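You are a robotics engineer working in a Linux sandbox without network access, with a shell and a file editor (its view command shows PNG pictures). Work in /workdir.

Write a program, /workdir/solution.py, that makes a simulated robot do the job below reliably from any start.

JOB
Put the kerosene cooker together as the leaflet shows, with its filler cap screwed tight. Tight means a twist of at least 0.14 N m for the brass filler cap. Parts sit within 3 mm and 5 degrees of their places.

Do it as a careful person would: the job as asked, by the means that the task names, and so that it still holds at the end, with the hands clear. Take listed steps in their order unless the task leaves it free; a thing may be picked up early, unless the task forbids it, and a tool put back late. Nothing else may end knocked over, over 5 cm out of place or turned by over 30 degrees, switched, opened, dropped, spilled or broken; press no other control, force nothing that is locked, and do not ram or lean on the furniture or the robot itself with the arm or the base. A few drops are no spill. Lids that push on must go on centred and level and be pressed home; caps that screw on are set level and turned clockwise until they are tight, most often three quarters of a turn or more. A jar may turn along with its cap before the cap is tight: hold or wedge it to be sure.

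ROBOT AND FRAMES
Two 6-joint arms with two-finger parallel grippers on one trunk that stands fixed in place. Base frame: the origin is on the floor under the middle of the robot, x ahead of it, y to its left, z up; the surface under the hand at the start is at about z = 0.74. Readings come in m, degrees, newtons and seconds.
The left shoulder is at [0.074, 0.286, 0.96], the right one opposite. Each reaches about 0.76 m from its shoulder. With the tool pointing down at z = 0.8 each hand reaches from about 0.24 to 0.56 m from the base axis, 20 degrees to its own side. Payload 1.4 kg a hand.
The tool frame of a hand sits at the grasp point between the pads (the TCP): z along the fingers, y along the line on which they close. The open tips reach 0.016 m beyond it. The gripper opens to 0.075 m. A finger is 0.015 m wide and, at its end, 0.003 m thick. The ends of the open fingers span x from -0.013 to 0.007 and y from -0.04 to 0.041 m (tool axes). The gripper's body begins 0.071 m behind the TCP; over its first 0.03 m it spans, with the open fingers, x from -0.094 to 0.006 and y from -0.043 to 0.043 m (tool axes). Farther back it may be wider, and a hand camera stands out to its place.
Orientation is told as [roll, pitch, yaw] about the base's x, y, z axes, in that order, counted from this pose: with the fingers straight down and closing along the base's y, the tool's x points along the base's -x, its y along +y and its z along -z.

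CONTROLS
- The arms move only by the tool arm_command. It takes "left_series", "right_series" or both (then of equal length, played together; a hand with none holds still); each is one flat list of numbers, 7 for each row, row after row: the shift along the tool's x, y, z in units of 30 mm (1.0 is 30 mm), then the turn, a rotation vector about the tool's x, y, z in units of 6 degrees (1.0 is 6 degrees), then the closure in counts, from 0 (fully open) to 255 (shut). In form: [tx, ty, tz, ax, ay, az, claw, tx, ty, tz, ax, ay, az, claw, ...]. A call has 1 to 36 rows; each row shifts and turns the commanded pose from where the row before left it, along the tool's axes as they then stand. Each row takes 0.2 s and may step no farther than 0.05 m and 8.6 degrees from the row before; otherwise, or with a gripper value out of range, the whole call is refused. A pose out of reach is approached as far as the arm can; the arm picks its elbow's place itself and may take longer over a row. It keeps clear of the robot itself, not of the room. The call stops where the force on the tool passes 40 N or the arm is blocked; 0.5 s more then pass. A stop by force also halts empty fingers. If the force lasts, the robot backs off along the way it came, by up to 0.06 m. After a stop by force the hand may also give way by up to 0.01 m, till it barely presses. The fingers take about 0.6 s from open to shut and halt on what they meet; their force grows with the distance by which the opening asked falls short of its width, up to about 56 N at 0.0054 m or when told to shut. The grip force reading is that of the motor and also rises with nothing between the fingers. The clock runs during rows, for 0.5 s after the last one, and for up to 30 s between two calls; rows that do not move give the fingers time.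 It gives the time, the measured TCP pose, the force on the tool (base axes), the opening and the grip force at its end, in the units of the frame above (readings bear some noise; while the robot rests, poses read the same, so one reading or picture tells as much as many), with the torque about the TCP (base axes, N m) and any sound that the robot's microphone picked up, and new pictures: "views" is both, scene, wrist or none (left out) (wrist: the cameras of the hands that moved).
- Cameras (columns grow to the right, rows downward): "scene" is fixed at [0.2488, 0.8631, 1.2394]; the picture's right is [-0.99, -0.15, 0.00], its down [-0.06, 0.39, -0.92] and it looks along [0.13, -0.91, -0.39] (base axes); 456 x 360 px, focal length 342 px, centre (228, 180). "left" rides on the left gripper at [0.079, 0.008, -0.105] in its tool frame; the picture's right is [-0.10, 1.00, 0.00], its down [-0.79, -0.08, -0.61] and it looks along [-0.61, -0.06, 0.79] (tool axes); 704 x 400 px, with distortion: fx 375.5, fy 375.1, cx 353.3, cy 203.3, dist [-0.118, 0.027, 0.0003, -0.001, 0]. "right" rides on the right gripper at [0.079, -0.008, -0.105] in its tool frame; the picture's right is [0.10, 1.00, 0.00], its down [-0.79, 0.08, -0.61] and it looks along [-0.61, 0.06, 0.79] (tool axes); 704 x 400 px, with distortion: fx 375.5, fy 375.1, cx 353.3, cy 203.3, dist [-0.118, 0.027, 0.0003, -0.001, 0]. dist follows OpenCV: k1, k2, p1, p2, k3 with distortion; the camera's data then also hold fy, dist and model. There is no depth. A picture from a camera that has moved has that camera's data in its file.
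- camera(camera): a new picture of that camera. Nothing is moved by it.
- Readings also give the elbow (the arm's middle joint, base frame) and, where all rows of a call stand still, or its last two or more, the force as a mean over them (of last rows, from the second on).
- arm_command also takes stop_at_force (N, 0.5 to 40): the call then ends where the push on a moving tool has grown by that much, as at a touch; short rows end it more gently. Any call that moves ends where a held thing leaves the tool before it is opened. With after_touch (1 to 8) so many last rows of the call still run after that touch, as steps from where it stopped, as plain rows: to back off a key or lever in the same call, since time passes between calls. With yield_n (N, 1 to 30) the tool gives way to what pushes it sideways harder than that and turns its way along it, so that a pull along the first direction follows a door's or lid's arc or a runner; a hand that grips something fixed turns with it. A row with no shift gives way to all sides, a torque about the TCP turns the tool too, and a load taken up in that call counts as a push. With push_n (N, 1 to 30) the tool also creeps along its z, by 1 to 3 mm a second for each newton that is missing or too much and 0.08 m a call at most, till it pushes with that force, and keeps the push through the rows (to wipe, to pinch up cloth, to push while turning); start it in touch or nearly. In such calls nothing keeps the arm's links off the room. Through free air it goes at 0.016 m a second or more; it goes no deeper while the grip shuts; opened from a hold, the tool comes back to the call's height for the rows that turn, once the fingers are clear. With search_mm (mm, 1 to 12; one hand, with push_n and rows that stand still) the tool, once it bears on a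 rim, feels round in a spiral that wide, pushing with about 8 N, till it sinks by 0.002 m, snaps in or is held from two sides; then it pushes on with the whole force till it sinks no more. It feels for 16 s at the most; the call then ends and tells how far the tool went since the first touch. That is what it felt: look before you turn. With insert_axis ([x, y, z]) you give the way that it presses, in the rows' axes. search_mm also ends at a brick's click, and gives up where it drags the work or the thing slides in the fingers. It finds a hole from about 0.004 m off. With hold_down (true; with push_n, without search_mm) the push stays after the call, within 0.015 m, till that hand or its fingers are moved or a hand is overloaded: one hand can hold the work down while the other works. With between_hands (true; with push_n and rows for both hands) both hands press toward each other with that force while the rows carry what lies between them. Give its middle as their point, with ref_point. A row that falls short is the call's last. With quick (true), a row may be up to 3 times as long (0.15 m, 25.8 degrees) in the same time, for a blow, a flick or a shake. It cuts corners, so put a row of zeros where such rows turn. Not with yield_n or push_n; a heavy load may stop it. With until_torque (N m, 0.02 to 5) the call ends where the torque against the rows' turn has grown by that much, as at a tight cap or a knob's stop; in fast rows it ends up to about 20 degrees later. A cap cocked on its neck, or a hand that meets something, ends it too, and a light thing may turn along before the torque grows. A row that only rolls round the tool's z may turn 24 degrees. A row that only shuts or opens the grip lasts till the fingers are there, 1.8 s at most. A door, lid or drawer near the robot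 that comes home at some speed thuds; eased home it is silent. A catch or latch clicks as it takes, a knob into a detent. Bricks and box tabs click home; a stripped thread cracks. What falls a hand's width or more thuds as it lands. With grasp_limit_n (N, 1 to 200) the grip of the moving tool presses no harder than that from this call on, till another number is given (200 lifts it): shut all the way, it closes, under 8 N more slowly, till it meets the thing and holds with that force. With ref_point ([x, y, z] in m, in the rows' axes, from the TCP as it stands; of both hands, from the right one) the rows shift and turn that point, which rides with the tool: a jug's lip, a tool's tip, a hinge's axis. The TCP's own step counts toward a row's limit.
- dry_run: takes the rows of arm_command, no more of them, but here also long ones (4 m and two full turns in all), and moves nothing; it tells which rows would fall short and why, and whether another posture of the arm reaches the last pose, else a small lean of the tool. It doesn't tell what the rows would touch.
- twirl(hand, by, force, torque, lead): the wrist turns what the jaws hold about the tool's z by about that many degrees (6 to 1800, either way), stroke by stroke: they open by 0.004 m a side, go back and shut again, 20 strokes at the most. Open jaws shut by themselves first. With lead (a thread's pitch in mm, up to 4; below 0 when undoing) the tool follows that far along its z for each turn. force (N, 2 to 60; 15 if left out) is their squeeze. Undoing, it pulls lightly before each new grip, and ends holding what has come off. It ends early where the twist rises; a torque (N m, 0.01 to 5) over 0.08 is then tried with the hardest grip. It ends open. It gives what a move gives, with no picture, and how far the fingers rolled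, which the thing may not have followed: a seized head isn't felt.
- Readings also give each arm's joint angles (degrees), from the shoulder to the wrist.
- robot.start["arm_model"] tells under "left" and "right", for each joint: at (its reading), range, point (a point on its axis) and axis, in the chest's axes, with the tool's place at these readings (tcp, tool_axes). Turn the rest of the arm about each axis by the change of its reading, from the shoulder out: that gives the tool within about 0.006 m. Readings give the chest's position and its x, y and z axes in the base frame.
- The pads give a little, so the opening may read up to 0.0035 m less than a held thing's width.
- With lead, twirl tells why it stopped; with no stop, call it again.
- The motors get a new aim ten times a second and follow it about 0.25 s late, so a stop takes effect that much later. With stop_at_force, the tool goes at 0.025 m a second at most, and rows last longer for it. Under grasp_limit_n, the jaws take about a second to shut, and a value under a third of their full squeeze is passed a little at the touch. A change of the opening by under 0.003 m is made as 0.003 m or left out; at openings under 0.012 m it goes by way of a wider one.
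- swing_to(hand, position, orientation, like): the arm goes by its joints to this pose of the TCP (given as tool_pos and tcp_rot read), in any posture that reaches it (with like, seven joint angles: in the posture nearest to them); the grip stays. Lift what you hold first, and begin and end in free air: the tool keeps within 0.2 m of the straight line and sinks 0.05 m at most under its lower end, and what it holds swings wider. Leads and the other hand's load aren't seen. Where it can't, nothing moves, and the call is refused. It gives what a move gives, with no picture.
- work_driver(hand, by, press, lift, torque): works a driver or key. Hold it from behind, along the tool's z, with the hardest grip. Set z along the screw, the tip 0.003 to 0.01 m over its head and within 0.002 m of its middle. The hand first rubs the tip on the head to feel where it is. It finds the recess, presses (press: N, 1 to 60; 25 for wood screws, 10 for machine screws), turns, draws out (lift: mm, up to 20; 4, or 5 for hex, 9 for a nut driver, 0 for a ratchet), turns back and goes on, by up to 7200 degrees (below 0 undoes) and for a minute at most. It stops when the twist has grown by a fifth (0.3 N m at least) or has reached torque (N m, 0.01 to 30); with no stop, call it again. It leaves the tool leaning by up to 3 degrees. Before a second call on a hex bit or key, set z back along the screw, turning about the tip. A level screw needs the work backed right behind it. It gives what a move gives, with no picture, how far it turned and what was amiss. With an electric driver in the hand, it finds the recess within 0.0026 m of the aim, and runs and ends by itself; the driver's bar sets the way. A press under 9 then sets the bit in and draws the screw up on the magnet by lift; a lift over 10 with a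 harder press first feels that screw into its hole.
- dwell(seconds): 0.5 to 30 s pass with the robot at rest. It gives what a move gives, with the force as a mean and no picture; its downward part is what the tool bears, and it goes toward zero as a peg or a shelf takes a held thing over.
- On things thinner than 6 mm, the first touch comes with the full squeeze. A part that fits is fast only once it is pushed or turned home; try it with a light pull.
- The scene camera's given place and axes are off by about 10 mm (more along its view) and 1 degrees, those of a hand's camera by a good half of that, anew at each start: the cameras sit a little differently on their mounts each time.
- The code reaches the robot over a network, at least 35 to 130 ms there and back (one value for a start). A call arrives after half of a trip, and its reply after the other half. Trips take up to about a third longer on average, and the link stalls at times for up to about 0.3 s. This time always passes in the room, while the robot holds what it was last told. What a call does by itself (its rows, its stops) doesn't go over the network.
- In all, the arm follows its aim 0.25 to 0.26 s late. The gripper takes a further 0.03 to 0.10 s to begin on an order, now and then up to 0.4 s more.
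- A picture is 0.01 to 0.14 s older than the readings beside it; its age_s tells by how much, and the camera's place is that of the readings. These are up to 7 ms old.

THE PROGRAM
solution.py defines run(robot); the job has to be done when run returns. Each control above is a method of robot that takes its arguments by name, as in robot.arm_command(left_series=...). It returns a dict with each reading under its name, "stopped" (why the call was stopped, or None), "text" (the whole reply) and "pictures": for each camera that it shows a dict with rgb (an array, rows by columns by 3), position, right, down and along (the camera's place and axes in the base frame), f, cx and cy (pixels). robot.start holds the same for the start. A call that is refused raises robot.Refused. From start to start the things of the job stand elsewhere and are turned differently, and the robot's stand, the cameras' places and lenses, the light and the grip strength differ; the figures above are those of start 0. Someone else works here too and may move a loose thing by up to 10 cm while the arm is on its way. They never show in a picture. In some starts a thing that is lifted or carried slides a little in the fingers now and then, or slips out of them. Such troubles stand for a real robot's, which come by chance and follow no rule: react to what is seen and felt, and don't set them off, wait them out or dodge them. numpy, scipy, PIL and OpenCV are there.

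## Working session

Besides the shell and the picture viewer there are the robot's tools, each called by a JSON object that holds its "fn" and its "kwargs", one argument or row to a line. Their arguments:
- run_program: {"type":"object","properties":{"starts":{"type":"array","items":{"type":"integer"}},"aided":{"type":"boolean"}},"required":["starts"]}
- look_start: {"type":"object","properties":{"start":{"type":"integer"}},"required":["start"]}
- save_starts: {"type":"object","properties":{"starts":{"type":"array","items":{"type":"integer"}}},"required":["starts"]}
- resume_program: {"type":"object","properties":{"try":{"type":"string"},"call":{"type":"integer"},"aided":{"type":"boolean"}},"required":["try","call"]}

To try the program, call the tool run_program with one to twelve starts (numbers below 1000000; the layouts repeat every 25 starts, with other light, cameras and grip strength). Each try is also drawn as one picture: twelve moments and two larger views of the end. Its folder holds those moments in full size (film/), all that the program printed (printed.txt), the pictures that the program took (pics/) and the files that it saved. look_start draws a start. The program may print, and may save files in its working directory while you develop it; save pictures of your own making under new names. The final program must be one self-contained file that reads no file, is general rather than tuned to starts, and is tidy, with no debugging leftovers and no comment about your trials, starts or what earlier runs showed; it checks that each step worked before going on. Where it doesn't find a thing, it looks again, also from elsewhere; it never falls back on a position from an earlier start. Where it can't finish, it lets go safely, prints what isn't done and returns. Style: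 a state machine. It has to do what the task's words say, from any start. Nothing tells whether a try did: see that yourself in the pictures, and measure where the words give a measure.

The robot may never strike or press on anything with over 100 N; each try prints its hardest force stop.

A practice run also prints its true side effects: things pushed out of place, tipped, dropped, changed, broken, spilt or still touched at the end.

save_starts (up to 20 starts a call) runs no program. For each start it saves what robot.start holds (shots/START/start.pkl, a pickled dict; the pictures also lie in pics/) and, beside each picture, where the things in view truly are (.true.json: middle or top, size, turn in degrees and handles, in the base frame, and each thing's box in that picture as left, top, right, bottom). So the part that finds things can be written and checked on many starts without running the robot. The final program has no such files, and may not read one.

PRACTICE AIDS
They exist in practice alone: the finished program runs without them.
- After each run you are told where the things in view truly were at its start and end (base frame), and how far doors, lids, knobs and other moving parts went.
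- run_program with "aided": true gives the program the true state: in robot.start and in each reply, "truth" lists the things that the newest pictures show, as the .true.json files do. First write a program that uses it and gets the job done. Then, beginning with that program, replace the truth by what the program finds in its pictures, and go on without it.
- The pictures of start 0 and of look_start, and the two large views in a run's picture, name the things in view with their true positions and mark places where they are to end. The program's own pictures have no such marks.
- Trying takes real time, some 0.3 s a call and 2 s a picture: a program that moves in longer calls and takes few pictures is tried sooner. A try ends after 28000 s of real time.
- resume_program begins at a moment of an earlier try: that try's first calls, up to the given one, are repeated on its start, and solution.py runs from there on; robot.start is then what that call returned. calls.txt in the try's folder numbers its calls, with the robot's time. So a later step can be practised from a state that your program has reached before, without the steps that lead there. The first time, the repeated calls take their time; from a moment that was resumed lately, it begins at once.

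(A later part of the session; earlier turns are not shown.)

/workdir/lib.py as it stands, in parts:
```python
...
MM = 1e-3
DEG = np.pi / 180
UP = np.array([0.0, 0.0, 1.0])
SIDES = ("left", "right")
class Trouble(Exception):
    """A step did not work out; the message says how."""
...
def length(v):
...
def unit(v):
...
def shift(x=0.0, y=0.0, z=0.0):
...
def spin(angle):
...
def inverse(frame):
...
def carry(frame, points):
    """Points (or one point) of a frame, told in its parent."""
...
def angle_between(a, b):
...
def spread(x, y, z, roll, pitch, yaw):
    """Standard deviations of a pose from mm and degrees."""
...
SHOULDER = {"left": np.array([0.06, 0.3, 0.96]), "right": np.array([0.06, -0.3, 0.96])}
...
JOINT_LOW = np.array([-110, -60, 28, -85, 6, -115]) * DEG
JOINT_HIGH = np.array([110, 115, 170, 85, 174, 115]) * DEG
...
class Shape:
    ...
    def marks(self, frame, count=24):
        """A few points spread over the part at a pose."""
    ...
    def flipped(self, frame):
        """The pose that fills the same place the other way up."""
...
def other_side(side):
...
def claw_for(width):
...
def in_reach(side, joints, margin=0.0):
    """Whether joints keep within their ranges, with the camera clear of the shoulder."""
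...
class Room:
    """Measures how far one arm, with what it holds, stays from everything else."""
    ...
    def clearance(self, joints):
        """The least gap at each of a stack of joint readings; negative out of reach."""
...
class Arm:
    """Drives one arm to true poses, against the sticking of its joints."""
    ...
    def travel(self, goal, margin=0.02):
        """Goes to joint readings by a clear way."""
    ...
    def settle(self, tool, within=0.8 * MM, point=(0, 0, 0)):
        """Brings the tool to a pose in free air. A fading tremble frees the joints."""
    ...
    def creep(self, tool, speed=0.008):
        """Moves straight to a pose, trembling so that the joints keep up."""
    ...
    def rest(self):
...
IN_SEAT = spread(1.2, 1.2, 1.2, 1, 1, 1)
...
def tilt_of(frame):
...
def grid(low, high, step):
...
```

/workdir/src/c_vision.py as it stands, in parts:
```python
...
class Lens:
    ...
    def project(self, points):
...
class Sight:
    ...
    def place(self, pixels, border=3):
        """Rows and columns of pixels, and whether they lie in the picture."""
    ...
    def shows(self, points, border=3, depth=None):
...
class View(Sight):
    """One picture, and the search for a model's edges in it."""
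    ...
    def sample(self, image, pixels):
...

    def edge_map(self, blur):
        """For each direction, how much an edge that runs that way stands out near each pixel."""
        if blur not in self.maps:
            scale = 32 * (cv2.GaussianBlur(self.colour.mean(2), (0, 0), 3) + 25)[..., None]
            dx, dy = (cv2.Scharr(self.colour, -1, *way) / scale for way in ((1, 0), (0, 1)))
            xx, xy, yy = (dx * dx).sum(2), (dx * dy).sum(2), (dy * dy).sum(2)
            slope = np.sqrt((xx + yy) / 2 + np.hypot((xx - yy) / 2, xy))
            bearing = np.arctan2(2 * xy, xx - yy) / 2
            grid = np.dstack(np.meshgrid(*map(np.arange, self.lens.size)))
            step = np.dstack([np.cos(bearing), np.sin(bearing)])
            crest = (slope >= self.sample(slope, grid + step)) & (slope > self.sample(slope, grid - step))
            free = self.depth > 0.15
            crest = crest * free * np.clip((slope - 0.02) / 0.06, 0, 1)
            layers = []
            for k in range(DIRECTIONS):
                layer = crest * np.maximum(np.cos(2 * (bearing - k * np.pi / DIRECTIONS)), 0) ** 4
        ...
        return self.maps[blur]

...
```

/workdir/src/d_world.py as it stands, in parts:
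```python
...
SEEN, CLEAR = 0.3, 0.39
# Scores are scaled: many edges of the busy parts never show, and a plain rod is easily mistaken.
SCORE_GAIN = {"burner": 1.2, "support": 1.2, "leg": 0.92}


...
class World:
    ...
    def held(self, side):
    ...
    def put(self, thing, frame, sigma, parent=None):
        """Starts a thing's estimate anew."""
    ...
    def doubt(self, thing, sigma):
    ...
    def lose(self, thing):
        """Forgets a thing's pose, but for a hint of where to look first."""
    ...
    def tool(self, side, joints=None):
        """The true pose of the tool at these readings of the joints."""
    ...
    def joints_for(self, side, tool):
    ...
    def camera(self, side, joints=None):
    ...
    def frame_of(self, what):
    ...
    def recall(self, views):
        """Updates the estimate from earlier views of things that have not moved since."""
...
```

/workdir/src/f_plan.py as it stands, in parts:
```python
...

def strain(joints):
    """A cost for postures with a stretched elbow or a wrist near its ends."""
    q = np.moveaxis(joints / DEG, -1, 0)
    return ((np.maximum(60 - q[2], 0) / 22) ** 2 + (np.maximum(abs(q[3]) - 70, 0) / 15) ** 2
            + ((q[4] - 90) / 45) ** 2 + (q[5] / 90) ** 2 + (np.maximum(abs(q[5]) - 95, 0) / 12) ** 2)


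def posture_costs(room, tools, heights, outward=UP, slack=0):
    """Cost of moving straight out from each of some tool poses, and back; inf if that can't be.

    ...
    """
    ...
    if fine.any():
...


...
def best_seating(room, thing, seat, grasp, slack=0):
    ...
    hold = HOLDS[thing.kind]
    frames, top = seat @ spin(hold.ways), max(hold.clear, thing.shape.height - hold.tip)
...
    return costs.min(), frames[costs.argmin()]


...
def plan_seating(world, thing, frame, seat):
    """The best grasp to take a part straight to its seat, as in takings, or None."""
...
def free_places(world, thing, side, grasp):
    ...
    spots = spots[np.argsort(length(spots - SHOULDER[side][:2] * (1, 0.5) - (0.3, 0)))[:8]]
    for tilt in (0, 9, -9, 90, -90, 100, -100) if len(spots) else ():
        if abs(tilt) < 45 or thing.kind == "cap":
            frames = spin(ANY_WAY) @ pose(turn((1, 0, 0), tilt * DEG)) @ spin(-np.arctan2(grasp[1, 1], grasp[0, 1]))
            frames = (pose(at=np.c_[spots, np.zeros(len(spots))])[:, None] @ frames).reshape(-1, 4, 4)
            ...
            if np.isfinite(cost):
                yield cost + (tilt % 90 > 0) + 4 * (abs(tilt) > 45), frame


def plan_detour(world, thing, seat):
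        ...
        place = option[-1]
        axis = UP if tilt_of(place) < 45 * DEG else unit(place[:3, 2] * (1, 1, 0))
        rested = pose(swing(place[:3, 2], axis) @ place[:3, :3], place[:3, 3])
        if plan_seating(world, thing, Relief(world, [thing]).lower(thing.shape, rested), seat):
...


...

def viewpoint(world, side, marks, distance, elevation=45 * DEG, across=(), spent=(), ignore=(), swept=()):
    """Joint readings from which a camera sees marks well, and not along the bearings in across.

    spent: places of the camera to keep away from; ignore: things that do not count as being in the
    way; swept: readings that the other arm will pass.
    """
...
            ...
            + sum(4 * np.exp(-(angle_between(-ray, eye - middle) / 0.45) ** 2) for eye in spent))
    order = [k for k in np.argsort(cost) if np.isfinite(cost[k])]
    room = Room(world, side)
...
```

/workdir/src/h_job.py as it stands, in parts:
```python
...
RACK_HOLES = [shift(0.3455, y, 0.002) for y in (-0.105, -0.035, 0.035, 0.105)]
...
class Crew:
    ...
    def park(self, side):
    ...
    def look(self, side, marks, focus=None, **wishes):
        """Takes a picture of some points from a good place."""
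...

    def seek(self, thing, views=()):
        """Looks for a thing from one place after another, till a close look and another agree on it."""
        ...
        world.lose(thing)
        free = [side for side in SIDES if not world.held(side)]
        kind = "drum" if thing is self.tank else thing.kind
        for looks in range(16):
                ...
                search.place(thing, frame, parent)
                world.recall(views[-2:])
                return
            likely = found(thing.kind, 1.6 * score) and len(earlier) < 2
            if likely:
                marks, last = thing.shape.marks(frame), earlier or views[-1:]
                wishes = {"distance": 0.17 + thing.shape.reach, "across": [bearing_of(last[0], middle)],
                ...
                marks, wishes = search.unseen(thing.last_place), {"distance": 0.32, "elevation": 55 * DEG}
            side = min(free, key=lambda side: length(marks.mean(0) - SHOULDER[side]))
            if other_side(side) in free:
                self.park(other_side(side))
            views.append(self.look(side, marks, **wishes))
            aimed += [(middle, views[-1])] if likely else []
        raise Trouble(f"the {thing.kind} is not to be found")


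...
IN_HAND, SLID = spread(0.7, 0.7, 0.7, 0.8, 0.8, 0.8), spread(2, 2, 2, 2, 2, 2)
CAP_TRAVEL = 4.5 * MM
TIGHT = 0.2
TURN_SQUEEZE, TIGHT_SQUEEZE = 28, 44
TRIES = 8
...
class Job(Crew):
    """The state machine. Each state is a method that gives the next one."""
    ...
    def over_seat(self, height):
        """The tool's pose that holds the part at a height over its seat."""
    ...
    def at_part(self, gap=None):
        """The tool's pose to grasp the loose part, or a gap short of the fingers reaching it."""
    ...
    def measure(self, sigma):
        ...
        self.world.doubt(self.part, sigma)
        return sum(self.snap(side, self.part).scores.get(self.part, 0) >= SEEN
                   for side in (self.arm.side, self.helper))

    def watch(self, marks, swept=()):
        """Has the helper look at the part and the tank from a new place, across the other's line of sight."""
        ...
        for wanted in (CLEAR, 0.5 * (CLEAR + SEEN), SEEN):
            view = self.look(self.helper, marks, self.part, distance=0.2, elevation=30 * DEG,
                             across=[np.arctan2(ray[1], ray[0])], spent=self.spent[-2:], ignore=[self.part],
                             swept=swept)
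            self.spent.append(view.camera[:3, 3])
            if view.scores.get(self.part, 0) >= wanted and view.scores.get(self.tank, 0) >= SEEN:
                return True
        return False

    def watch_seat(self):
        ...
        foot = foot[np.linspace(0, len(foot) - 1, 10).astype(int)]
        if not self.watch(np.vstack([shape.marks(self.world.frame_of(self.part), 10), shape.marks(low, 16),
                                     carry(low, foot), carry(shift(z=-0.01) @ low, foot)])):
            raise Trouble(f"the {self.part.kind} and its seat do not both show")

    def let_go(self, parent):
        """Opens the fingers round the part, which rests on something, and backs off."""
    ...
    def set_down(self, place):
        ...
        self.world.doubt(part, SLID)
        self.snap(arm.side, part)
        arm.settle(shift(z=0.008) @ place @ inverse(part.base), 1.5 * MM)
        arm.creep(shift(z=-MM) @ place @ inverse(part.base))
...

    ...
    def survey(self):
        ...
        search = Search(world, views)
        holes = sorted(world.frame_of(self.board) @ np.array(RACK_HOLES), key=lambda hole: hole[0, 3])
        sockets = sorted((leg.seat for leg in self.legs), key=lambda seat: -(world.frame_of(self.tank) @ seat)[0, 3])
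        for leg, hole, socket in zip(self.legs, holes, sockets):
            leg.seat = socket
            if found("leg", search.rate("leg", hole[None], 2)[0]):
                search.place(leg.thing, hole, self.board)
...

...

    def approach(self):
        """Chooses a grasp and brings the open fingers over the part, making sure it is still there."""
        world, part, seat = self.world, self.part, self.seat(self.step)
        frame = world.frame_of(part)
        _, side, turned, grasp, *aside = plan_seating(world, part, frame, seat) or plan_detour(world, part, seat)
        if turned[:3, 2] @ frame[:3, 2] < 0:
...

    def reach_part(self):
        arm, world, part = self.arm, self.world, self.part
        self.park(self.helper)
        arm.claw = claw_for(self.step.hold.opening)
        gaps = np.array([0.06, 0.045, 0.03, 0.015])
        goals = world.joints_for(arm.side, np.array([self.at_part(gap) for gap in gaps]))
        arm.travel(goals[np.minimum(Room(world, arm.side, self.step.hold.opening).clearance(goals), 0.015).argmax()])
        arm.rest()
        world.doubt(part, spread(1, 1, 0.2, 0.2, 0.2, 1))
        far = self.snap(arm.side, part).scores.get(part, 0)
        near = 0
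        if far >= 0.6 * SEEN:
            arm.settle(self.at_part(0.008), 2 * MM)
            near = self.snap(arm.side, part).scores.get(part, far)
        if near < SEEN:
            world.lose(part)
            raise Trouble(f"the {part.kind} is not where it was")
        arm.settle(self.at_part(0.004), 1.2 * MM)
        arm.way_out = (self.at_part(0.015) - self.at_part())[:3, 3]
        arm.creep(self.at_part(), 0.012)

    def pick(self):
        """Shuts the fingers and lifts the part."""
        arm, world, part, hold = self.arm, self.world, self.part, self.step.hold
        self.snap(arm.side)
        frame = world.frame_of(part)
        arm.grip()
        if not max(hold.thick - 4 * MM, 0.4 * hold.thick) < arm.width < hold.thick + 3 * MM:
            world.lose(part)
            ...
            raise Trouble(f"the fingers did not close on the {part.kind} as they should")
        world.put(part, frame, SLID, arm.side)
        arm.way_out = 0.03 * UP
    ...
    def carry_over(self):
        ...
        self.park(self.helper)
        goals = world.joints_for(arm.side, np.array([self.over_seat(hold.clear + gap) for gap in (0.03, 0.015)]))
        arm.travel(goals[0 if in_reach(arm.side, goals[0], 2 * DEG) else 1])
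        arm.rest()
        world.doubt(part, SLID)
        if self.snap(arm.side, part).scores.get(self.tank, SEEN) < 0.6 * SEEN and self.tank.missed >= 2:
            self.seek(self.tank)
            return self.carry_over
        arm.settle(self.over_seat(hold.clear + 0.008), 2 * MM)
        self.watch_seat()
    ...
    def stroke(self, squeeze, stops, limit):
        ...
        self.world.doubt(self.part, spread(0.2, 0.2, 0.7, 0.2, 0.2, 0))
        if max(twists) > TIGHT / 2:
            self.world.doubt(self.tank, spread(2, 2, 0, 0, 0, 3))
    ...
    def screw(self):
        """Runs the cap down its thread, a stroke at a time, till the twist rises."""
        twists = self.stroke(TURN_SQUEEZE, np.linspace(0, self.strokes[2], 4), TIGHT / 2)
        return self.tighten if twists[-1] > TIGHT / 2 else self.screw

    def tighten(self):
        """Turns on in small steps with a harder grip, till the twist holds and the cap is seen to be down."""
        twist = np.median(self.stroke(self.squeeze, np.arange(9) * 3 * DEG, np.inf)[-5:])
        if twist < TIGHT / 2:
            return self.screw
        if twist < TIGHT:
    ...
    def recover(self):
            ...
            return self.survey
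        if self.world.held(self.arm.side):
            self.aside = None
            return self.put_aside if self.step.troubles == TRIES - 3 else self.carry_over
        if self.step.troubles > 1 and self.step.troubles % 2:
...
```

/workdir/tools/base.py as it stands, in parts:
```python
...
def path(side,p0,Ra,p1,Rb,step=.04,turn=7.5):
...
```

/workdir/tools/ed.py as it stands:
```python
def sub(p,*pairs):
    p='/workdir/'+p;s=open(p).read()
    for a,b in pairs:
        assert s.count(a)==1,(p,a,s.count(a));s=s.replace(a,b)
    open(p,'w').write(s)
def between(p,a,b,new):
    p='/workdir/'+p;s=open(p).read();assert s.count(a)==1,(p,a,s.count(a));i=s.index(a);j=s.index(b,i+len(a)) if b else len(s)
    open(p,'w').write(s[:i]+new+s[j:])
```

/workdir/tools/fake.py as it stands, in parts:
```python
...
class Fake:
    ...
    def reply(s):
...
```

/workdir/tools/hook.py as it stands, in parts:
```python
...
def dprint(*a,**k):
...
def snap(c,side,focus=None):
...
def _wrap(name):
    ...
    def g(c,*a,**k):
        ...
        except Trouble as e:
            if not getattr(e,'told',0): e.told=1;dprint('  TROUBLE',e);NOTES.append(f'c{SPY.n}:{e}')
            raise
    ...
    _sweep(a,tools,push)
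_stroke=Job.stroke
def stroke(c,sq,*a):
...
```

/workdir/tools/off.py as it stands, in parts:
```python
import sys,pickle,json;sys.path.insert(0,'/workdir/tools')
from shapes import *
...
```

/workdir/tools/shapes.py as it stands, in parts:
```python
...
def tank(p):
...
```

```bash
cd /workdir; cat > /tmp/e.py <<'E'
import sys;sys.path.insert(0,'/workdir/tools')
from ed import *
sub('src/d_world.py',('''# Scores are scaled: many edges of the busy parts never show, and a plain rod is easily mistaken.
SCORE_GAIN = {"burner": 1.2, "support": 1.2, "leg": 0.92}
''','''# Some edges of these parts hardly ever show, so their scores are scaled up.
SCORE_GAIN = {"burner": 1.2, "support": 1.2}
'''))
between('src/f_plan.py','def strain(','def posture_costs','''def strain(joints):
    """A cost for postures with a stretched elbow, a crooked wrist or a joint near its end."""
    q = np.moveaxis(joints / DEG, -1, 0)
    spare = np.minimum(joints - JOINT_LOW, JOINT_HIGH - joints) / DEG
    return ((np.maximum(60 - q[2], 0) / 22) ** 2 + ((q[4] - 90) / 45) ** 2 + (q[5] / 90) ** 2
            + np.sum((np.maximum(14 - spare, 0) / 8) ** 2, -1))


''')
sub('src/f_plan.py',
('''    frames, top = seat @ spin(hold.ways), max(hold.clear, thing.shape.height - hold.tip)
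    costs = posture_costs(room, frames @ grasp, (0, 0.012, top + 0.015), slack=slack)
''','''    frames, top = seat @ spin(hold.ways), max(hold.clear, thing.shape.height - hold.tip) + 0.015
    costs = posture_costs(room, frames @ grasp, (0, 0.012, top))
    if slack and not np.isfinite(costs.min()):
        costs = posture_costs(room, frames @ grasp, (0, 0.012, hold.clear + 0.008), slack=slack)
'''),
('''    for tilt in (0, 9, -9, 90, -90, 100, -100) if len(spots) else ():
        if abs(tilt) < 45 or thing.kind == "cap":
''','''    lying = thing.kind in ("cap", "leg", "outer sleeve", "jacket")
    for tilt in (0, 9, -9, 90, -90, 100, -100) if len(spots) else ():
        if abs(tilt) < 45 or lying:
'''),
('''                yield cost + (tilt % 90 > 0) + 4 * (abs(tilt) > 45), frame
''','''                yield cost + (tilt % 90 > 0) + 4 * ((abs(tilt) > 45) != (thing.kind == "leg")), frame
'''),
('''        axis = UP if tilt_of(place) < 45 * DEG else unit(place[:3, 2] * (1, 1, 0))
''','''        axis = UP if tilt_of(place) < 45 * DEG and thing.kind != "leg" else unit(place[:3, 2] * (1, 1, 0) + 1e-6)
'''),
('''def viewpoint(world, side, marks, distance, elevation=45 * DEG, across=(), spent=(), ignore=(), swept=()):
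    """Joint readings from which a camera sees marks well, and not along the bearings in across.

    spent: places of the camera to keep away from; ignore: things that do not count as being in the
    way; swept: readings that the other arm will pass.
    """''','''def viewpoint(world, side, marks, distance, elevation=45 * DEG, facing=None, across=(), spent=(),
              ignore=(), swept=()):
    """Joint readings from which a camera sees marks well.

    facing: the side to see them from; across: bearings not to look along; spent: places of the camera
    to keep away from; ignore: things that do not count as being in the way; swept: readings that the
    other arm will pass.
    """'''),
('''    order = [k for k in np.argsort(cost)''','''    cost += 0 if facing is None else (angle_between(-ray, facing) / 0.45) ** 2
    order = [k for k in np.argsort(cost)'''))
sub('src/c_vision.py',('''    def edge_map(self, blur):''','''    def unevenness(self, points):
        """How much the brightness varies over some points in the camera's frame; None if hidden."""
        points = points[self.shows(points)] if self.shows(points).mean() > 0.8 else []
        if len(points):
            dark, light = np.percentile(self.sample(self.colour, self.lens.project(points)[None]).mean(2), (8, 92))
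            return (light - dark) / (light + 10)

    def edge_map(self, blur):'''))
sub('src/h_job.py',
('''    def seek(self, thing, views=()):''','''    def nearest_free(self, point):
        """The empty hand to look at a point with; the other one makes way."""
        free = [side for side in SIDES if not self.world.held(side)]
        side = min(free, key=lambda side: length(point - SHOULDER[side]))
        if other_side(side) in free:
            self.park(other_side(side))
        return side

    def tell_ends(self, cap):
        """Finds out which way round a loose cap lies: its shut end is an even disc, its bore is not."""
        disc = grid((-0.01, -0.01), (0.0101, 0.0101), MM)
        disc, spent = disc[length(disc) < 0.0098], []
        for _ in range(3):
            frame = self.world.frame_of(cap)
            side = self.nearest_free(frame[:3, 3])
            liked = UP + unit((SHOULDER[side] - frame[:3, 3]) * (1, 1, 0)) / 3
            end = np.sign(frame[:3, 2] @ liked)
            face = np.c_[disc, np.full(len(disc), cap.shape.height * (end > 0))]
            view = self.look(side, carry(frame, face[::12]), cap, distance=0.16, spent=spent, ignore=[cap],
                             facing=end * frame[:3, 2] + 0.5 * liked)
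            frame, spent = self.world.frame_of(cap), spent + [view.camera[:3, 3]]
            uneven = view.unevenness(carry(inverse(view.camera) @ frame, face))
            slant = angle_between(end * frame[:3, 2], view.camera[:3, 3] - frame[:3, 3])
            if uneven is not None and view.scores.get(cap, 0) >= SEEN and slant < 65 * DEG:
                if (uneven > 0.27) == (end > 0):
                    self.world.put(cap, cap.shape.flipped(frame), IN_SEAT)
                    self.snap(side, cap)
                return
        self.world.lose(cap)
        raise Trouble("the cap's ends are not to be told apart")

    def seek(self, thing, views=()):'''),
('''        free = [side for side in SIDES if not world.held(side)]
        kind = "drum"''','''        kind = "drum"'''),
('''                world.recall(views[-2:])
                return
''','''                world.recall(views[-2:])
                if kind == "cap" and parent is None:
                    self.tell_ends(thing)
                return
'''),
('''            side = min(free, key=lambda side: length(marks.mean(0) - SHOULDER[side]))
            if other_side(side) in free:
                self.park(other_side(side))
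            views.append(self.look(side, marks, **wishes))
''','''            views.append(self.look(self.nearest_free(marks.mean(0)), marks, **wishes))
'''),
('''        return sum(self.snap(side, self.part).scores.get(self.part, 0) >= SEEN
                   for side in (self.arm.side, self.helper))
''','''        own = self.snap(self.arm.side, self.part).scores.get(self.part, 0) >= SEEN
        return int(own) + (self.snap(self.helper, None if own else self.part).scores.get(self.part, 0) >= SEEN)
'''),
('''            view = self.look(self.helper, marks, self.part, distance=0.2, elevation=30 * DEG,
''','''            focus = self.part if wanted < CLEAR and self.part.kind != "cap" else None
            view = self.look(self.helper, marks, focus, distance=0.2, elevation=30 * DEG,
'''),
('''            if view.scores.get(self.part, 0) >= wanted and view.scores.get(self.tank, 0) >= SEEN:
''','''            anchors = [score for thing, score in view.scores.items()
                       if thing is not self.part and self.tank in (thing, thing.parent)]
            if view.scores.get(self.part, 0) >= wanted and max(anchors, default=0) >= SEEN:
'''),
('''        if not self.watch(np.vstack([shape.marks(self.world.frame_of(self.part), 10), shape.marks(low, 16),
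                                     carry(low, foot), carry(shift(z=-0.01) @ low, foot)])):
            raise Trouble(f"the {self.part.kind} and its seat do not both show")
''','''        self.watch(np.vstack([shape.marks(self.world.frame_of(self.part), 10), shape.marks(low, 16),
                              carry(low, foot), carry(shift(z=-0.01) @ low, foot)]))
        if self.tank.missed >= 3:
            raise Trouble("the tank is not where it was")
'''),
('''        world, part, seat = self.world, self.part, self.seat(self.step)
        frame = world.frame_of(part)
''','''        if self.step in self.legs:
            self.choose_leg()
        world, part, seat = self.world, self.part, self.seat(self.step)
        frame = world.frame_of(part)
'''),
('''    def approach(self):''','''    def choose_leg(self):
        """Gives this step the loose leg and the free socket that go best together, far sockets first."""
        steps, options = [leg for leg in self.legs if not leg.done], []
        for leg, socket in itertools.product(steps, steps):
            plan = plan_seating(self.world, leg.thing, self.world.frame_of(leg.thing), self.seat(socket))
            options += [(plan[0] - 15 * self.seat(socket)[0, 3], leg, socket)] if plan else []
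        _, leg, socket = min(options, key=lambda option: option[0], default=(0, self.step, self.step))
        leg.thing, self.step.thing = self.step.thing, leg.thing
        socket.seat, self.step.seat = self.step.seat, socket.seat

    def approach(self):'''),
('''        holes = sorted(world.frame_of(self.board) @ np.array(RACK_HOLES), key=lambda hole: hole[0, 3])
        sockets = sorted((leg.seat for leg in self.legs), key=lambda seat: -(world.frame_of(self.tank) @ seat)[0, 3])
        for leg, hole, socket in zip(self.legs, holes, sockets):
            leg.seat = socket
''','''        for leg, hole in zip(self.legs, world.frame_of(self.board) @ np.array(RACK_HOLES)):
'''),
('world.put(part, frame, SLID, arm.side)','world.put(part, frame, spread(2, 2, 2, 1, 1, 1), arm.side)'),
('''        goals = world.joints_for(arm.side, np.array([self.over_seat(hold.clear + gap) for gap in (0.03, 0.015)]))
        arm.travel(goals[0 if in_reach(arm.side, goals[0], 2 * DEG) else 1])
''','''        gaps = (0.008, 0.015, 0.03)
        goals = world.joints_for(arm.side, np.array([self.over_seat(hold.clear + gap) for gap in gaps]))
        arm.travel(goals[max(np.sum(in_reach(arm.side, goals, 2 * DEG)) - 1, 0)])
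'''),
('''        if self.snap(arm.side, part).scores.get(self.tank, SEEN) < 0.6 * SEEN and self.tank.missed >= 2:
            self.seek(self.tank)
            return self.carry_over
''','''        self.snap(arm.side, part)
'''),
('''        twist = np.median(self.stroke(self.squeeze, np.arange(9) * 3 * DEG, np.inf)[-5:])
        if twist < TIGHT / 2:
''','''        twist = np.mean(sorted(self.stroke(self.squeeze, np.arange(9) * 3 * DEG, np.inf))[-3:])
        if twist < BINDING:
'''),
('TIGHT = 0.2\n','BINDING, TIGHT = 0.1, 0.23\n'),
('max(twists) > TIGHT / 2','max(twists) > BINDING'),
('''4), TIGHT / 2)
        return self.tighten if twists[-1] > TIGHT / 2 else''','''4), BINDING)
        return self.tighten if twists[-1] > BINDING else'''),
('''        if self.world.held(self.arm.side):
            self.aside = None
            return self.put_aside if''','''        if self.tank.missed >= 3 or self.tank.base is None:
            self.seek(self.tank)
        if self.world.held(self.arm.side):
            self.aside = None
            return self.put_aside if'''))
between('src/h_job.py','    def reach_part(','    def pick(','''    def reach_part(self):
        """Brings the open fingers round the part. If it doesn't show on the way, looks for it first."""
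        arm, world, part, opening = self.arm, self.world, self.part, self.step.hold.opening
        self.park(self.helper)
        world.doubt(part, spread(1, 1, 0.2, 0.2, 0.2, 1))
        for looked in (False, True):
            arm.claw = claw_for(opening)
            goals = world.joints_for(arm.side, np.array([self.at_part(gap) for gap in (0.06, 0.045, 0.03, 0.015)]))
            arm.travel(goals[np.minimum(Room(world, arm.side, opening).clearance(goals), 0.015).argmax()])
            arm.rest()
            view = self.snap(arm.side, part)
            if looked or view.scores.get(part, 0) >= SEEN:
                break
            view = self.look(arm.side, part.shape.marks(world.frame_of(part)), part,
                             distance=0.15 + part.shape.reach, spent=[view.camera[:3, 3]])
            self.still_there(view, SEEN)
        arm.settle(self.at_part(0.008), 2 * MM)
        self.still_there(self.snap(arm.side, part), 0.45 * SEEN)
        arm.settle(self.at_part(0.004), 1.2 * MM)
        arm.way_out = (self.at_part(0.015) - self.at_part())[:3, 3]
        arm.creep(self.at_part(), 0.012)

    def still_there(self, view, least):
        if view.scores.get(self.part, SEEN / 2) < least:
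            self.world.lose(self.part)
            raise Trouble(f"the {self.part.kind} is not where it was")

''')
sub('tools/hook.py',("_stroke=Job.stroke","""_un=View.unevenness
def un(v,p):
    r=_un(v,p);dprint('   uneven',r);return r
View.unevenness=un
_behind=Arm.behind
def behind(a):
    r=_behind(a)
    if r>4*DEG: dprint('  BEHIND',SPY.n,a.side,'aim',a.aim/DEG,'at',a.joints/DEG,'tcp',a.tool[:3,3]*1e3,'F',a.reply[a.side+'_contact_force'],a.reply['text'][:200].replace(chr(10),' '));NOTES.append('BH%d'%SPY.n)
    return r
Arm.behind=behind
_stroke=Job.stroke"""),
("NOTES.append(f'c{SPY.n}:{e}')","NOTES.append(f'c{SPY.n}:{str(e)[4:28]}')"))
E
python3 /tmp/e.py && ./build.sh tools/hook.py && cd tools && sed -i 's/    so=sorted.*//; s/    for l,s in zip(c.legs,so).*//' fake.py && (OMP_NUM_THREADS=1 python3 fake.py 0 2 4 6 8 10 12 14 16 18 > /tmp/f0.txt 2>&1 & OMP_NUM_THREADS=1 python3 fake.py 1 3 5 7 9 11 13 15 17 19 > /tmp/f1.txt 2>&1; wait; cat /tmp/f0.txt /tmp/f1.txt | grep -v "assembled\|\[\]$" | paste - - | cut -c1-200)
```

```text
== 0	cap:r0 bur:r10 inn:l28 out:l36 jac:l36 leg:r20 leg:r10 leg:r28 leg:r20 sup:r20 cpu 31
== 2	cap:r10 bur:l10 inn:l20 out:l28 jac:l28 leg:r28 leg:r20 leg:r28 leg:l52 sup:r28 cpu 34
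== 4	cap:r10 bur:l10 inn:l20 out:l20 jac:l20 leg:r20 leg:r36 leg:l44 leg:r36 sup:l28 cpu 34
== 6	cap:l10 bur:l20 inn:l20 out:l28 jac:l28 leg:r20 leg:r44 leg:r36 leg:l52 sup:r36 cpu 28
== 8	cap:r0 bur:r20 inn:l36 out:l44 jac:l44 leg:r28 leg:r10 leg:r20 leg:r36 sup:r20 cpu 25
== 10	cap:r36 bur:l20 inn:l28 out:l28 jac:l28 leg:r28 leg:r44 leg:l52 leg:r44 sup:r44 cpu 27
== 12	cap:r0 bur:r10 inn:r20 out:l44 jac:r28 leg:r20 leg:r28 leg:r10 leg:r20 sup:r20 cpu 24
== 14	  set at [ 420.  -140.   796.7] 100.00224252605813
cap:r20 bur:l20 inn:l20 out:l28 jac:l28 leg:r28 leg:r44 leg:r36 leg:r60 leg:l44 sup:r44 cpu 26	== 16
missing board	cap:r0 bur:r10 inn:l28 out:l36 jac:l36 leg:r20 leg:r10 leg:r20 leg:r36 sup:r28 cpu 25
== 18	cap:l36 bur:l20 inn:l20 out:l28 jac:l28 leg:r28 leg:r44 leg:l52 leg:r44 sup:r44 cpu 21
== 1	  set at [ 498. -443.  760.] 180.0
  set at [ 498.  -443.   752.1] 90.0	  set at [ 498.  -443.   752.1] 90.0
Not done: cap, burner, inner sleeve, outer sleeve, jacket, leg, leg, leg, leg, support; no grasp takes the cap to its place.	c2 p0 t5 cpu11 ['c2:rasp takes the cap to it', 'c2:rasp takes the cap to it
cpu 11	== 3
cap:r10 bur:l28 inn:l28 out:l36 jac:l36 leg:r10 leg:r20 leg:r10 leg:r20 sup:r20 cpu 33	== 5
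cap:r10 bur:l10 inn:l20 out:l28 jac:l28 leg:r28 leg:r20 leg:r28 leg:r36 sup:r28 cpu 35	== 7
  set at [ 420.  -100.   796.7] 100.00188835751949	cap:l36 bur:l10 inn:l20 out:l28 jac:l28 leg:r28 leg:r44 leg:r44 leg:r60 leg:l44 sup:r44 cpu 29
== 9	cap:l10 bur:l20 inn:l20 out:l28 jac:l28 leg:r28 leg:r44 leg:l44 leg:r44 sup:l44 cpu 25
== 11	cap:r0 bur:r10 inn:l36 out:l36 jac:r28 leg:r20 leg:r10 leg:r28 leg:r20 sup:r20 cpu 25
== 13	cap:r0 bur:r10 inn:l28 out:l36 jac:r28 leg:r20 leg:r10 leg:r28 leg:r20 sup:r20 cpu 27
== 15	  set at [420. 300. 752.] 0.007749024068977336
cap:r20 bur:l20 inn:l20 out:l28 jac:l28 leg:r28 leg:r44 leg:r36 leg:r60 leg:l28 sup:l36 cpu 26	== 17
cap:r20 bur:l20 inn:l28 out:l28 jac:l36 leg:r20 leg:r36 leg:r28 leg:l60 sup:r28 cpu 23	== 19
cap:r36 bur:l20 inn:l20 out:l28 jac:l28 leg:r28 leg:r44 leg:l44 leg:r44 sup:r44 cpu 23	
```

```bash
cd /workdir && ls && wc -l src/* && cat build.sh && cat src/f_plan.py
```

```text
bak
build.sh
d
lib.py
pics
runs
shots
solution.py
src
start0
tools
v
   225 src/a_geometry.py
   202 src/b_shapes.py
   178 src/c_vision.py
   388 src/d_world.py
   281 src/e_arm.py
   214 src/f_plan.py
   201 src/g_search.py
   623 src/h_job.py
  2312 total
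#!/bin/bash
# build.sh [extra files]
cd /workdir; cat src/[a-z]_*.py > lib.py; cat lib.py "$@" > solution.py
# ---------------------------------------------------------------- choosing views and grasps

PAD = np.array([-2.5, 0, 8]) * MM
PITCHES = np.array([-10, 0, 10, 20, 28, 36, 44, 52, 60]) * DEG
STEEP_PITCHES = np.array([-70, -60, -52, -44, -36, -20, 70, 80]) * DEG
ANY_WAY = np.arange(24) * 15 * DEG
FOUR_WAYS = np.arange(4) * 90 * DEG


class Hold:
    """How a kind of part is pinched and let down (mm from its foot, N, degrees).

    radius, bearing: where round its axis; tip: how low the fingers reach; thick: what lies between
    them; opening: the opening to come and go with; clear: how far over its seat it is free of other
    parts; lead: how far it goes down into its seat; tilts: how it can rest on a table.
    """

    def __init__(self, radius, tip, thick, opening, clear, lead, weight, tilts, bearing=0):
        self.radius, self.tip, self.thick = radius * MM, tip * MM, thick * MM
        self.opening, self.clear, self.lead = opening * MM, clear * MM, lead * MM
        self.weight, self.tilts, self.bearing = weight, np.array(tilts) * DEG, bearing * DEG
        self.ways = FOUR_WAYS if bearing else ANY_WAY

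    def grasp(self, pitch, hand=1):
        """The tool's pose in the part's frame."""
        below = max(8.5 * (np.cos(pitch) + np.sin(pitch)), 5.4 * np.cos(pitch) - 5.1 * np.sin(pitch))
        pads = pose(leaning(hand * np.pi / 2, pitch), (self.radius, 0, self.tip + below * MM))
        return spin(self.bearing) @ pads @ pose(at=-PAD * (pitch != 0, 1, 1))

    def grasps(self, pitches):
        return [self.grasp(pitch, hand) for pitch in pitches for hand in ((1, -1) if self.radius else (1,))]


HOLDS = {
    "cap": Hold(0, 3.5, 27, 44, 6, 6, 0.3, (0, 180, 90)),
    "burner": Hold(0, 56, 13.4, 32, 10, 10, 2.5, (0, 74, 144)),
    "inner sleeve": Hold(0, 62.5, 13.4, 32, 35, 9, 1, (0, 87)),
    "outer sleeve": Hold(37.2, 62, 2, 15, 79, 8, 0.7, (0, 90)),
    "jacket": Hold(48.4, 76, 2, 15, 79, 8, 1.6, (0, 90)),
    "leg": Hold(0, 112, 12.6, 28, 14, 14, 0.4, (90, 50)),
    "support": Hold(73.3, 2.5, 27.4, 42, 14, 14, 2.6, (0, 180), 45),
}


def strain(joints):
    """A cost for postures with a stretched elbow, a crooked wrist or a joint near its end."""
    q = np.moveaxis(joints / DEG, -1, 0)
    spare = np.minimum(joints - JOINT_LOW, JOINT_HIGH - joints) / DEG
    return ((np.maximum(60 - q[2], 0) / 22) ** 2 + ((q[4] - 90) / 45) ** 2 + (q[5] / 90) ** 2
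            + np.sum((np.maximum(14 - spare, 0) / 8) ** 2, -1))


def posture_costs(room, tools, heights, outward=UP, slack=0):
    """Cost of moving straight out from each of some tool poses, and back; inf if that can't be.

    slack: from 0 to 1, how much of the safety margins may be used up.
    """
    stack = np.array([pose(at=height * outward) @ tools for height in heights])
    joints = room.world.joints_for(room.side, stack)
    costs = np.full(len(tools), np.inf)
    fine = in_reach(room.side, joints, 2 * DEG * (1 - slack)).all(0)
    if fine.any():
        joints = joints[:, fine]
        gaps = room.clearance(joints.reshape(-1, 6)).reshape(len(heights), -1)
        tight = (np.maximum(1 - gaps / (6 * MM), 0) ** 2).mean(0) + np.maximum(1 - gaps[-1] / 0.015, 0) / 3
        costs[fine] = np.where(gaps.min(0) > (0.3 - 2 * slack) * MM, strain(joints).max(0) + 6 * tight, np.inf)
    return costs


def way_in(thing, frames, tools):
    """The direction from which the fingers come to a part, and from how far."""
    if tilt_of(frames).max() < 45 * DEG:
        return frames[..., :3, 2], thing.shape.height - HOLDS[thing.kind].tip
    return -tools[..., :3, 2], 0.025


def best_reach(room, thing, frames, grasp):
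    """The cheapest of some poses of a loose part to have the fingers at: (cost, pose)."""
    outward, depth = way_in(thing, frames, frames @ grasp)
    costs = posture_costs(room, frames @ grasp, (0, 0.012, depth + 0.015), outward)
    return costs.min(), frames[costs.argmin()]


def best_seating(room, thing, seat, grasp, slack=0):
    """The cheapest turn of a part about its axis on its seat: (cost, pose)."""
    hold = HOLDS[thing.kind]
    frames, top = seat @ spin(hold.ways), max(hold.clear, thing.shape.height - hold.tip) + 0.015
    costs = posture_costs(room, frames @ grasp, (0, 0.012, top))
    if slack and not np.isfinite(costs.min()):
        costs = posture_costs(room, frames @ grasp, (0, 0.012, hold.clear + 0.008), slack=slack)
    return costs.min(), frames[costs.argmin()]


def takings(world, thing, frame):
    """The grasps by which a part at a pose can be taken: (cost, side, turned pose, grasp)."""
    hold, upright = HOLDS[thing.kind], tilt_of(frame) < 45 * DEG
    grasps = hold.grasps(PITCHES if upright else np.r_[PITCHES, STEEP_PITCHES])
    if thing.kind == "cap" and not upright:
        grasps += [thing.shape.flipped(np.eye(4)) @ grasp for grasp in grasps]
    alike = [frame, thing.shape.flipped(frame)] if thing.kind == "leg" and not upright else [frame]
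    for side in SIDES:
        room = Room(world, side, hold.opening, skip=[thing], alone=True)
        room.things.append((thing.shape, inverse(frame)))
        for grasp, either in itertools.product(grasps, alike):
            cost, turned = best_reach(room, thing, either @ spin(hold.ways), grasp)
            if np.isfinite(cost):
                yield cost, side, turned, grasp


def plan_seating(world, thing, frame, seat):
    """The best grasp to take a part straight to its seat, as in takings, or None."""
    rooms = {side: Room(world, side, HOLDS[thing.kind].opening, skip=[thing], alone=True) for side in SIDES}
    liked = (0 if thing.kind == "cap" else 20) * DEG
    plans = [(cost + best_seating(rooms[side], thing, seat, grasp)[0]
              + ((np.arcsin(grasp[2, 0]) - liked) / (30 * DEG)) ** 2, side, turned, grasp)
             for cost, side, turned, grasp in takings(world, thing, frame) if grasp[2, 2] < 0]
    return min((plan for plan in plans if np.isfinite(plan[0])), key=lambda plan: plan[0], default=None)


def free_places(world, thing, side, grasp):
    """Poses on the bare board at which a hand can set a part down: (cost, pose), one for each tilt."""
    hold, shape, relief = HOLDS[thing.kind], thing.shape, Relief(world, [thing])
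    spots = grid((0.26, -0.42), (0.5, 0.42), 0.04)
    near = spots[:, None] + grid((-1, -1), (1.01, 1.01), 0.1) * (shape.reach + 0.03)
    spots = spots[(abs(relief.at(near) - BOARD_TOP) < MM).all(1)]
    room = Room(world, side, hold.opening, skip=[thing], alone=True)
    spots = spots[np.argsort(length(spots - SHOULDER[side][:2] * (1, 0.5) - (0.3, 0)))[:8]]
    lying = thing.kind in ("cap", "leg", "outer sleeve", "jacket")
    for tilt in (0, 9, -9, 90, -90, 100, -100) if len(spots) else ():
        if abs(tilt) < 45 or lying:
            frames = spin(ANY_WAY) @ pose(turn((1, 0, 0), tilt * DEG)) @ spin(-np.arctan2(grasp[1, 1], grasp[0, 1]))
            frames = (pose(at=np.c_[spots, np.zeros(len(spots))])[:, None] @ frames).reshape(-1, 4, 4)
            cost, frame = best_reach(room, thing, shift(z=MM) @ relief.lower(shape, frames), grasp)
            if np.isfinite(cost):
                yield cost + (tilt % 90 > 0) + 4 * ((abs(tilt) > 45) != (thing.kind == "leg")), frame


def plan_detour(world, thing, seat):
    """A grasp and a place to set a part down first, so that it can then go to its seat."""
    options = [(cost + more, side, turned, grasp, place)
               for cost, side, turned, grasp in takings(world, thing, world.frame_of(thing))
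               for more, place in free_places(world, thing, side, grasp)]
    for option in sorted(options, key=lambda option: option[0])[:12]:
        place = option[-1]
        axis = UP if tilt_of(place) < 45 * DEG and thing.kind != "leg" else unit(place[:3, 2] * (1, 1, 0) + 1e-6)
        rested = pose(swing(place[:3, 2], axis) @ place[:3, :3], place[:3, 3])
        if plan_seating(world, thing, Relief(world, [thing]).lower(thing.shape, rested), seat):
            return option
    raise Trouble(f"no grasp takes the {thing.kind} to its place")


def plan_strokes(world, cap, seat):
    """The arm and grasp to screw the cap with, the bearing at which strokes begin, and their length."""
    hold, plans = HOLDS["cap"], []
    for side, pitch in itertools.product(SIDES, np.array([0, 8, 16]) * DEG):
        room, grasp = Room(world, side, hold.opening, skip=[cap], alone=True), hold.grasp(pitch)
        costs = posture_costs(room, seat @ spin(-ANY_WAY) @ grasp, (0, 0.012, 0.035))
        for count in range(4, 11):
            worst = np.max([np.roll(costs, -k) for k in range(count + 1)], 0)
            plans.append((worst.min() + 10 / count + 5 * pitch, side, grasp, -ANY_WAY[worst.argmin()],
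                          ANY_WAY[count]))
    cost, *plan = min(plans, key=lambda plan: plan[0])
    if not np.isfinite(cost):
        raise Trouble("no hand can turn the cap")
    return plan


def viewpoint(world, side, marks, distance, elevation=45 * DEG, facing=None, across=(), spent=(),
              ignore=(), swept=()):
    """Joint readings from which a camera sees marks well.

    facing: the side to see them from; across: bearings not to look along; spent: places of the camera
    to keep away from; ignore: things that do not count as being in the way; swept: readings that the
    other arm will pass.
    """
    chance, count, middle = world.chance, 5000, marks.mean(0)
    bearing, rise = chance.uniform(-np.pi, np.pi, count), chance.uniform(8 * DEG, 80 * DEG, count)
    far = distance * np.exp(chance.uniform(-0.25, 0.7, count))
    ray = np.c_[np.cos(rise) * np.cos(bearing), np.cos(rise) * np.sin(bearing), -np.sin(rise)]
    rot = (turn(UP, bearing) @ turn((0, -1, 0), np.pi / 2 - rise) @ turn(UP, chance.normal(0, 0.35, count))
           @ turn((1, 0, 0), chance.normal(0, 0.3, count)) @ turn((0, 1, 0), chance.uniform(0.35, 0.7, count))
           @ DOWN)
    eyes = middle - far[:, None] * ray
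    joints = world.joints_for(side, pose(rot, eyes - rot @ world.eye(side)[:3, 3]))
    cost = (3 * np.log(far / distance) ** 2 + ((rise - elevation) / 0.6) ** 2 + 0.25 * strain(joints)
            + 0.7 * length((joints - world.joints[side]) * JOINT_COST)
            + sum(2.5 * np.cos(bearing - other) ** 2 for other in across)
            + sum(4 * np.exp(-(angle_between(-ray, eye - middle) / 0.45) ** 2) for eye in spent))
    cost += 0 if facing is None else (angle_between(-ray, facing) / 0.45) ** 2
    order = [k for k in np.argsort(cost) if np.isfinite(cost[k])]
    room = Room(world, side)
    other = room.other
    room.other = np.vstack([other] + [arm_balls(world, other_side(side), passed) for passed in swept])
    order = list(itertools.islice(
        (k for k in order if in_reach(side, joints[k], 3 * DEG) and room.clearance(joints[[k]]) > 0.022), 130))
    if not order:
        raise Trouble(f"no place for the {side} camera")
    sight = Sight(world.lens[side])
    world.cover_hand(sight, side, inverse(world.eye(side)), 8)
    screens = [(thing.shape, inverse(world.frame_of(thing))) for thing in world.known()
               if thing not in ignore and thing.parent != side]
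    for k in order:
        camera = world.camera(side, joints[k])
        eye = camera[:3, 3]
        seen = sight.shows(carry(inverse(camera), marks), 15)
        for shape, back in screens:
            seen &= ~shape.hides(carry(back, marks), carry(back, eye))
        way, balls = unit(marks - eye), other[:, :3] - eye
        nearest = np.clip(way @ balls.T, 0, length(marks - eye)[:, None] - 0.03)
        seen &= (length(nearest[..., None] * way[:, None] - balls) > other[:, 3]).all(1)
        cost[k] += 8 * (1 - seen.mean())
    return joints[order[cost[order].argmin()]]
```

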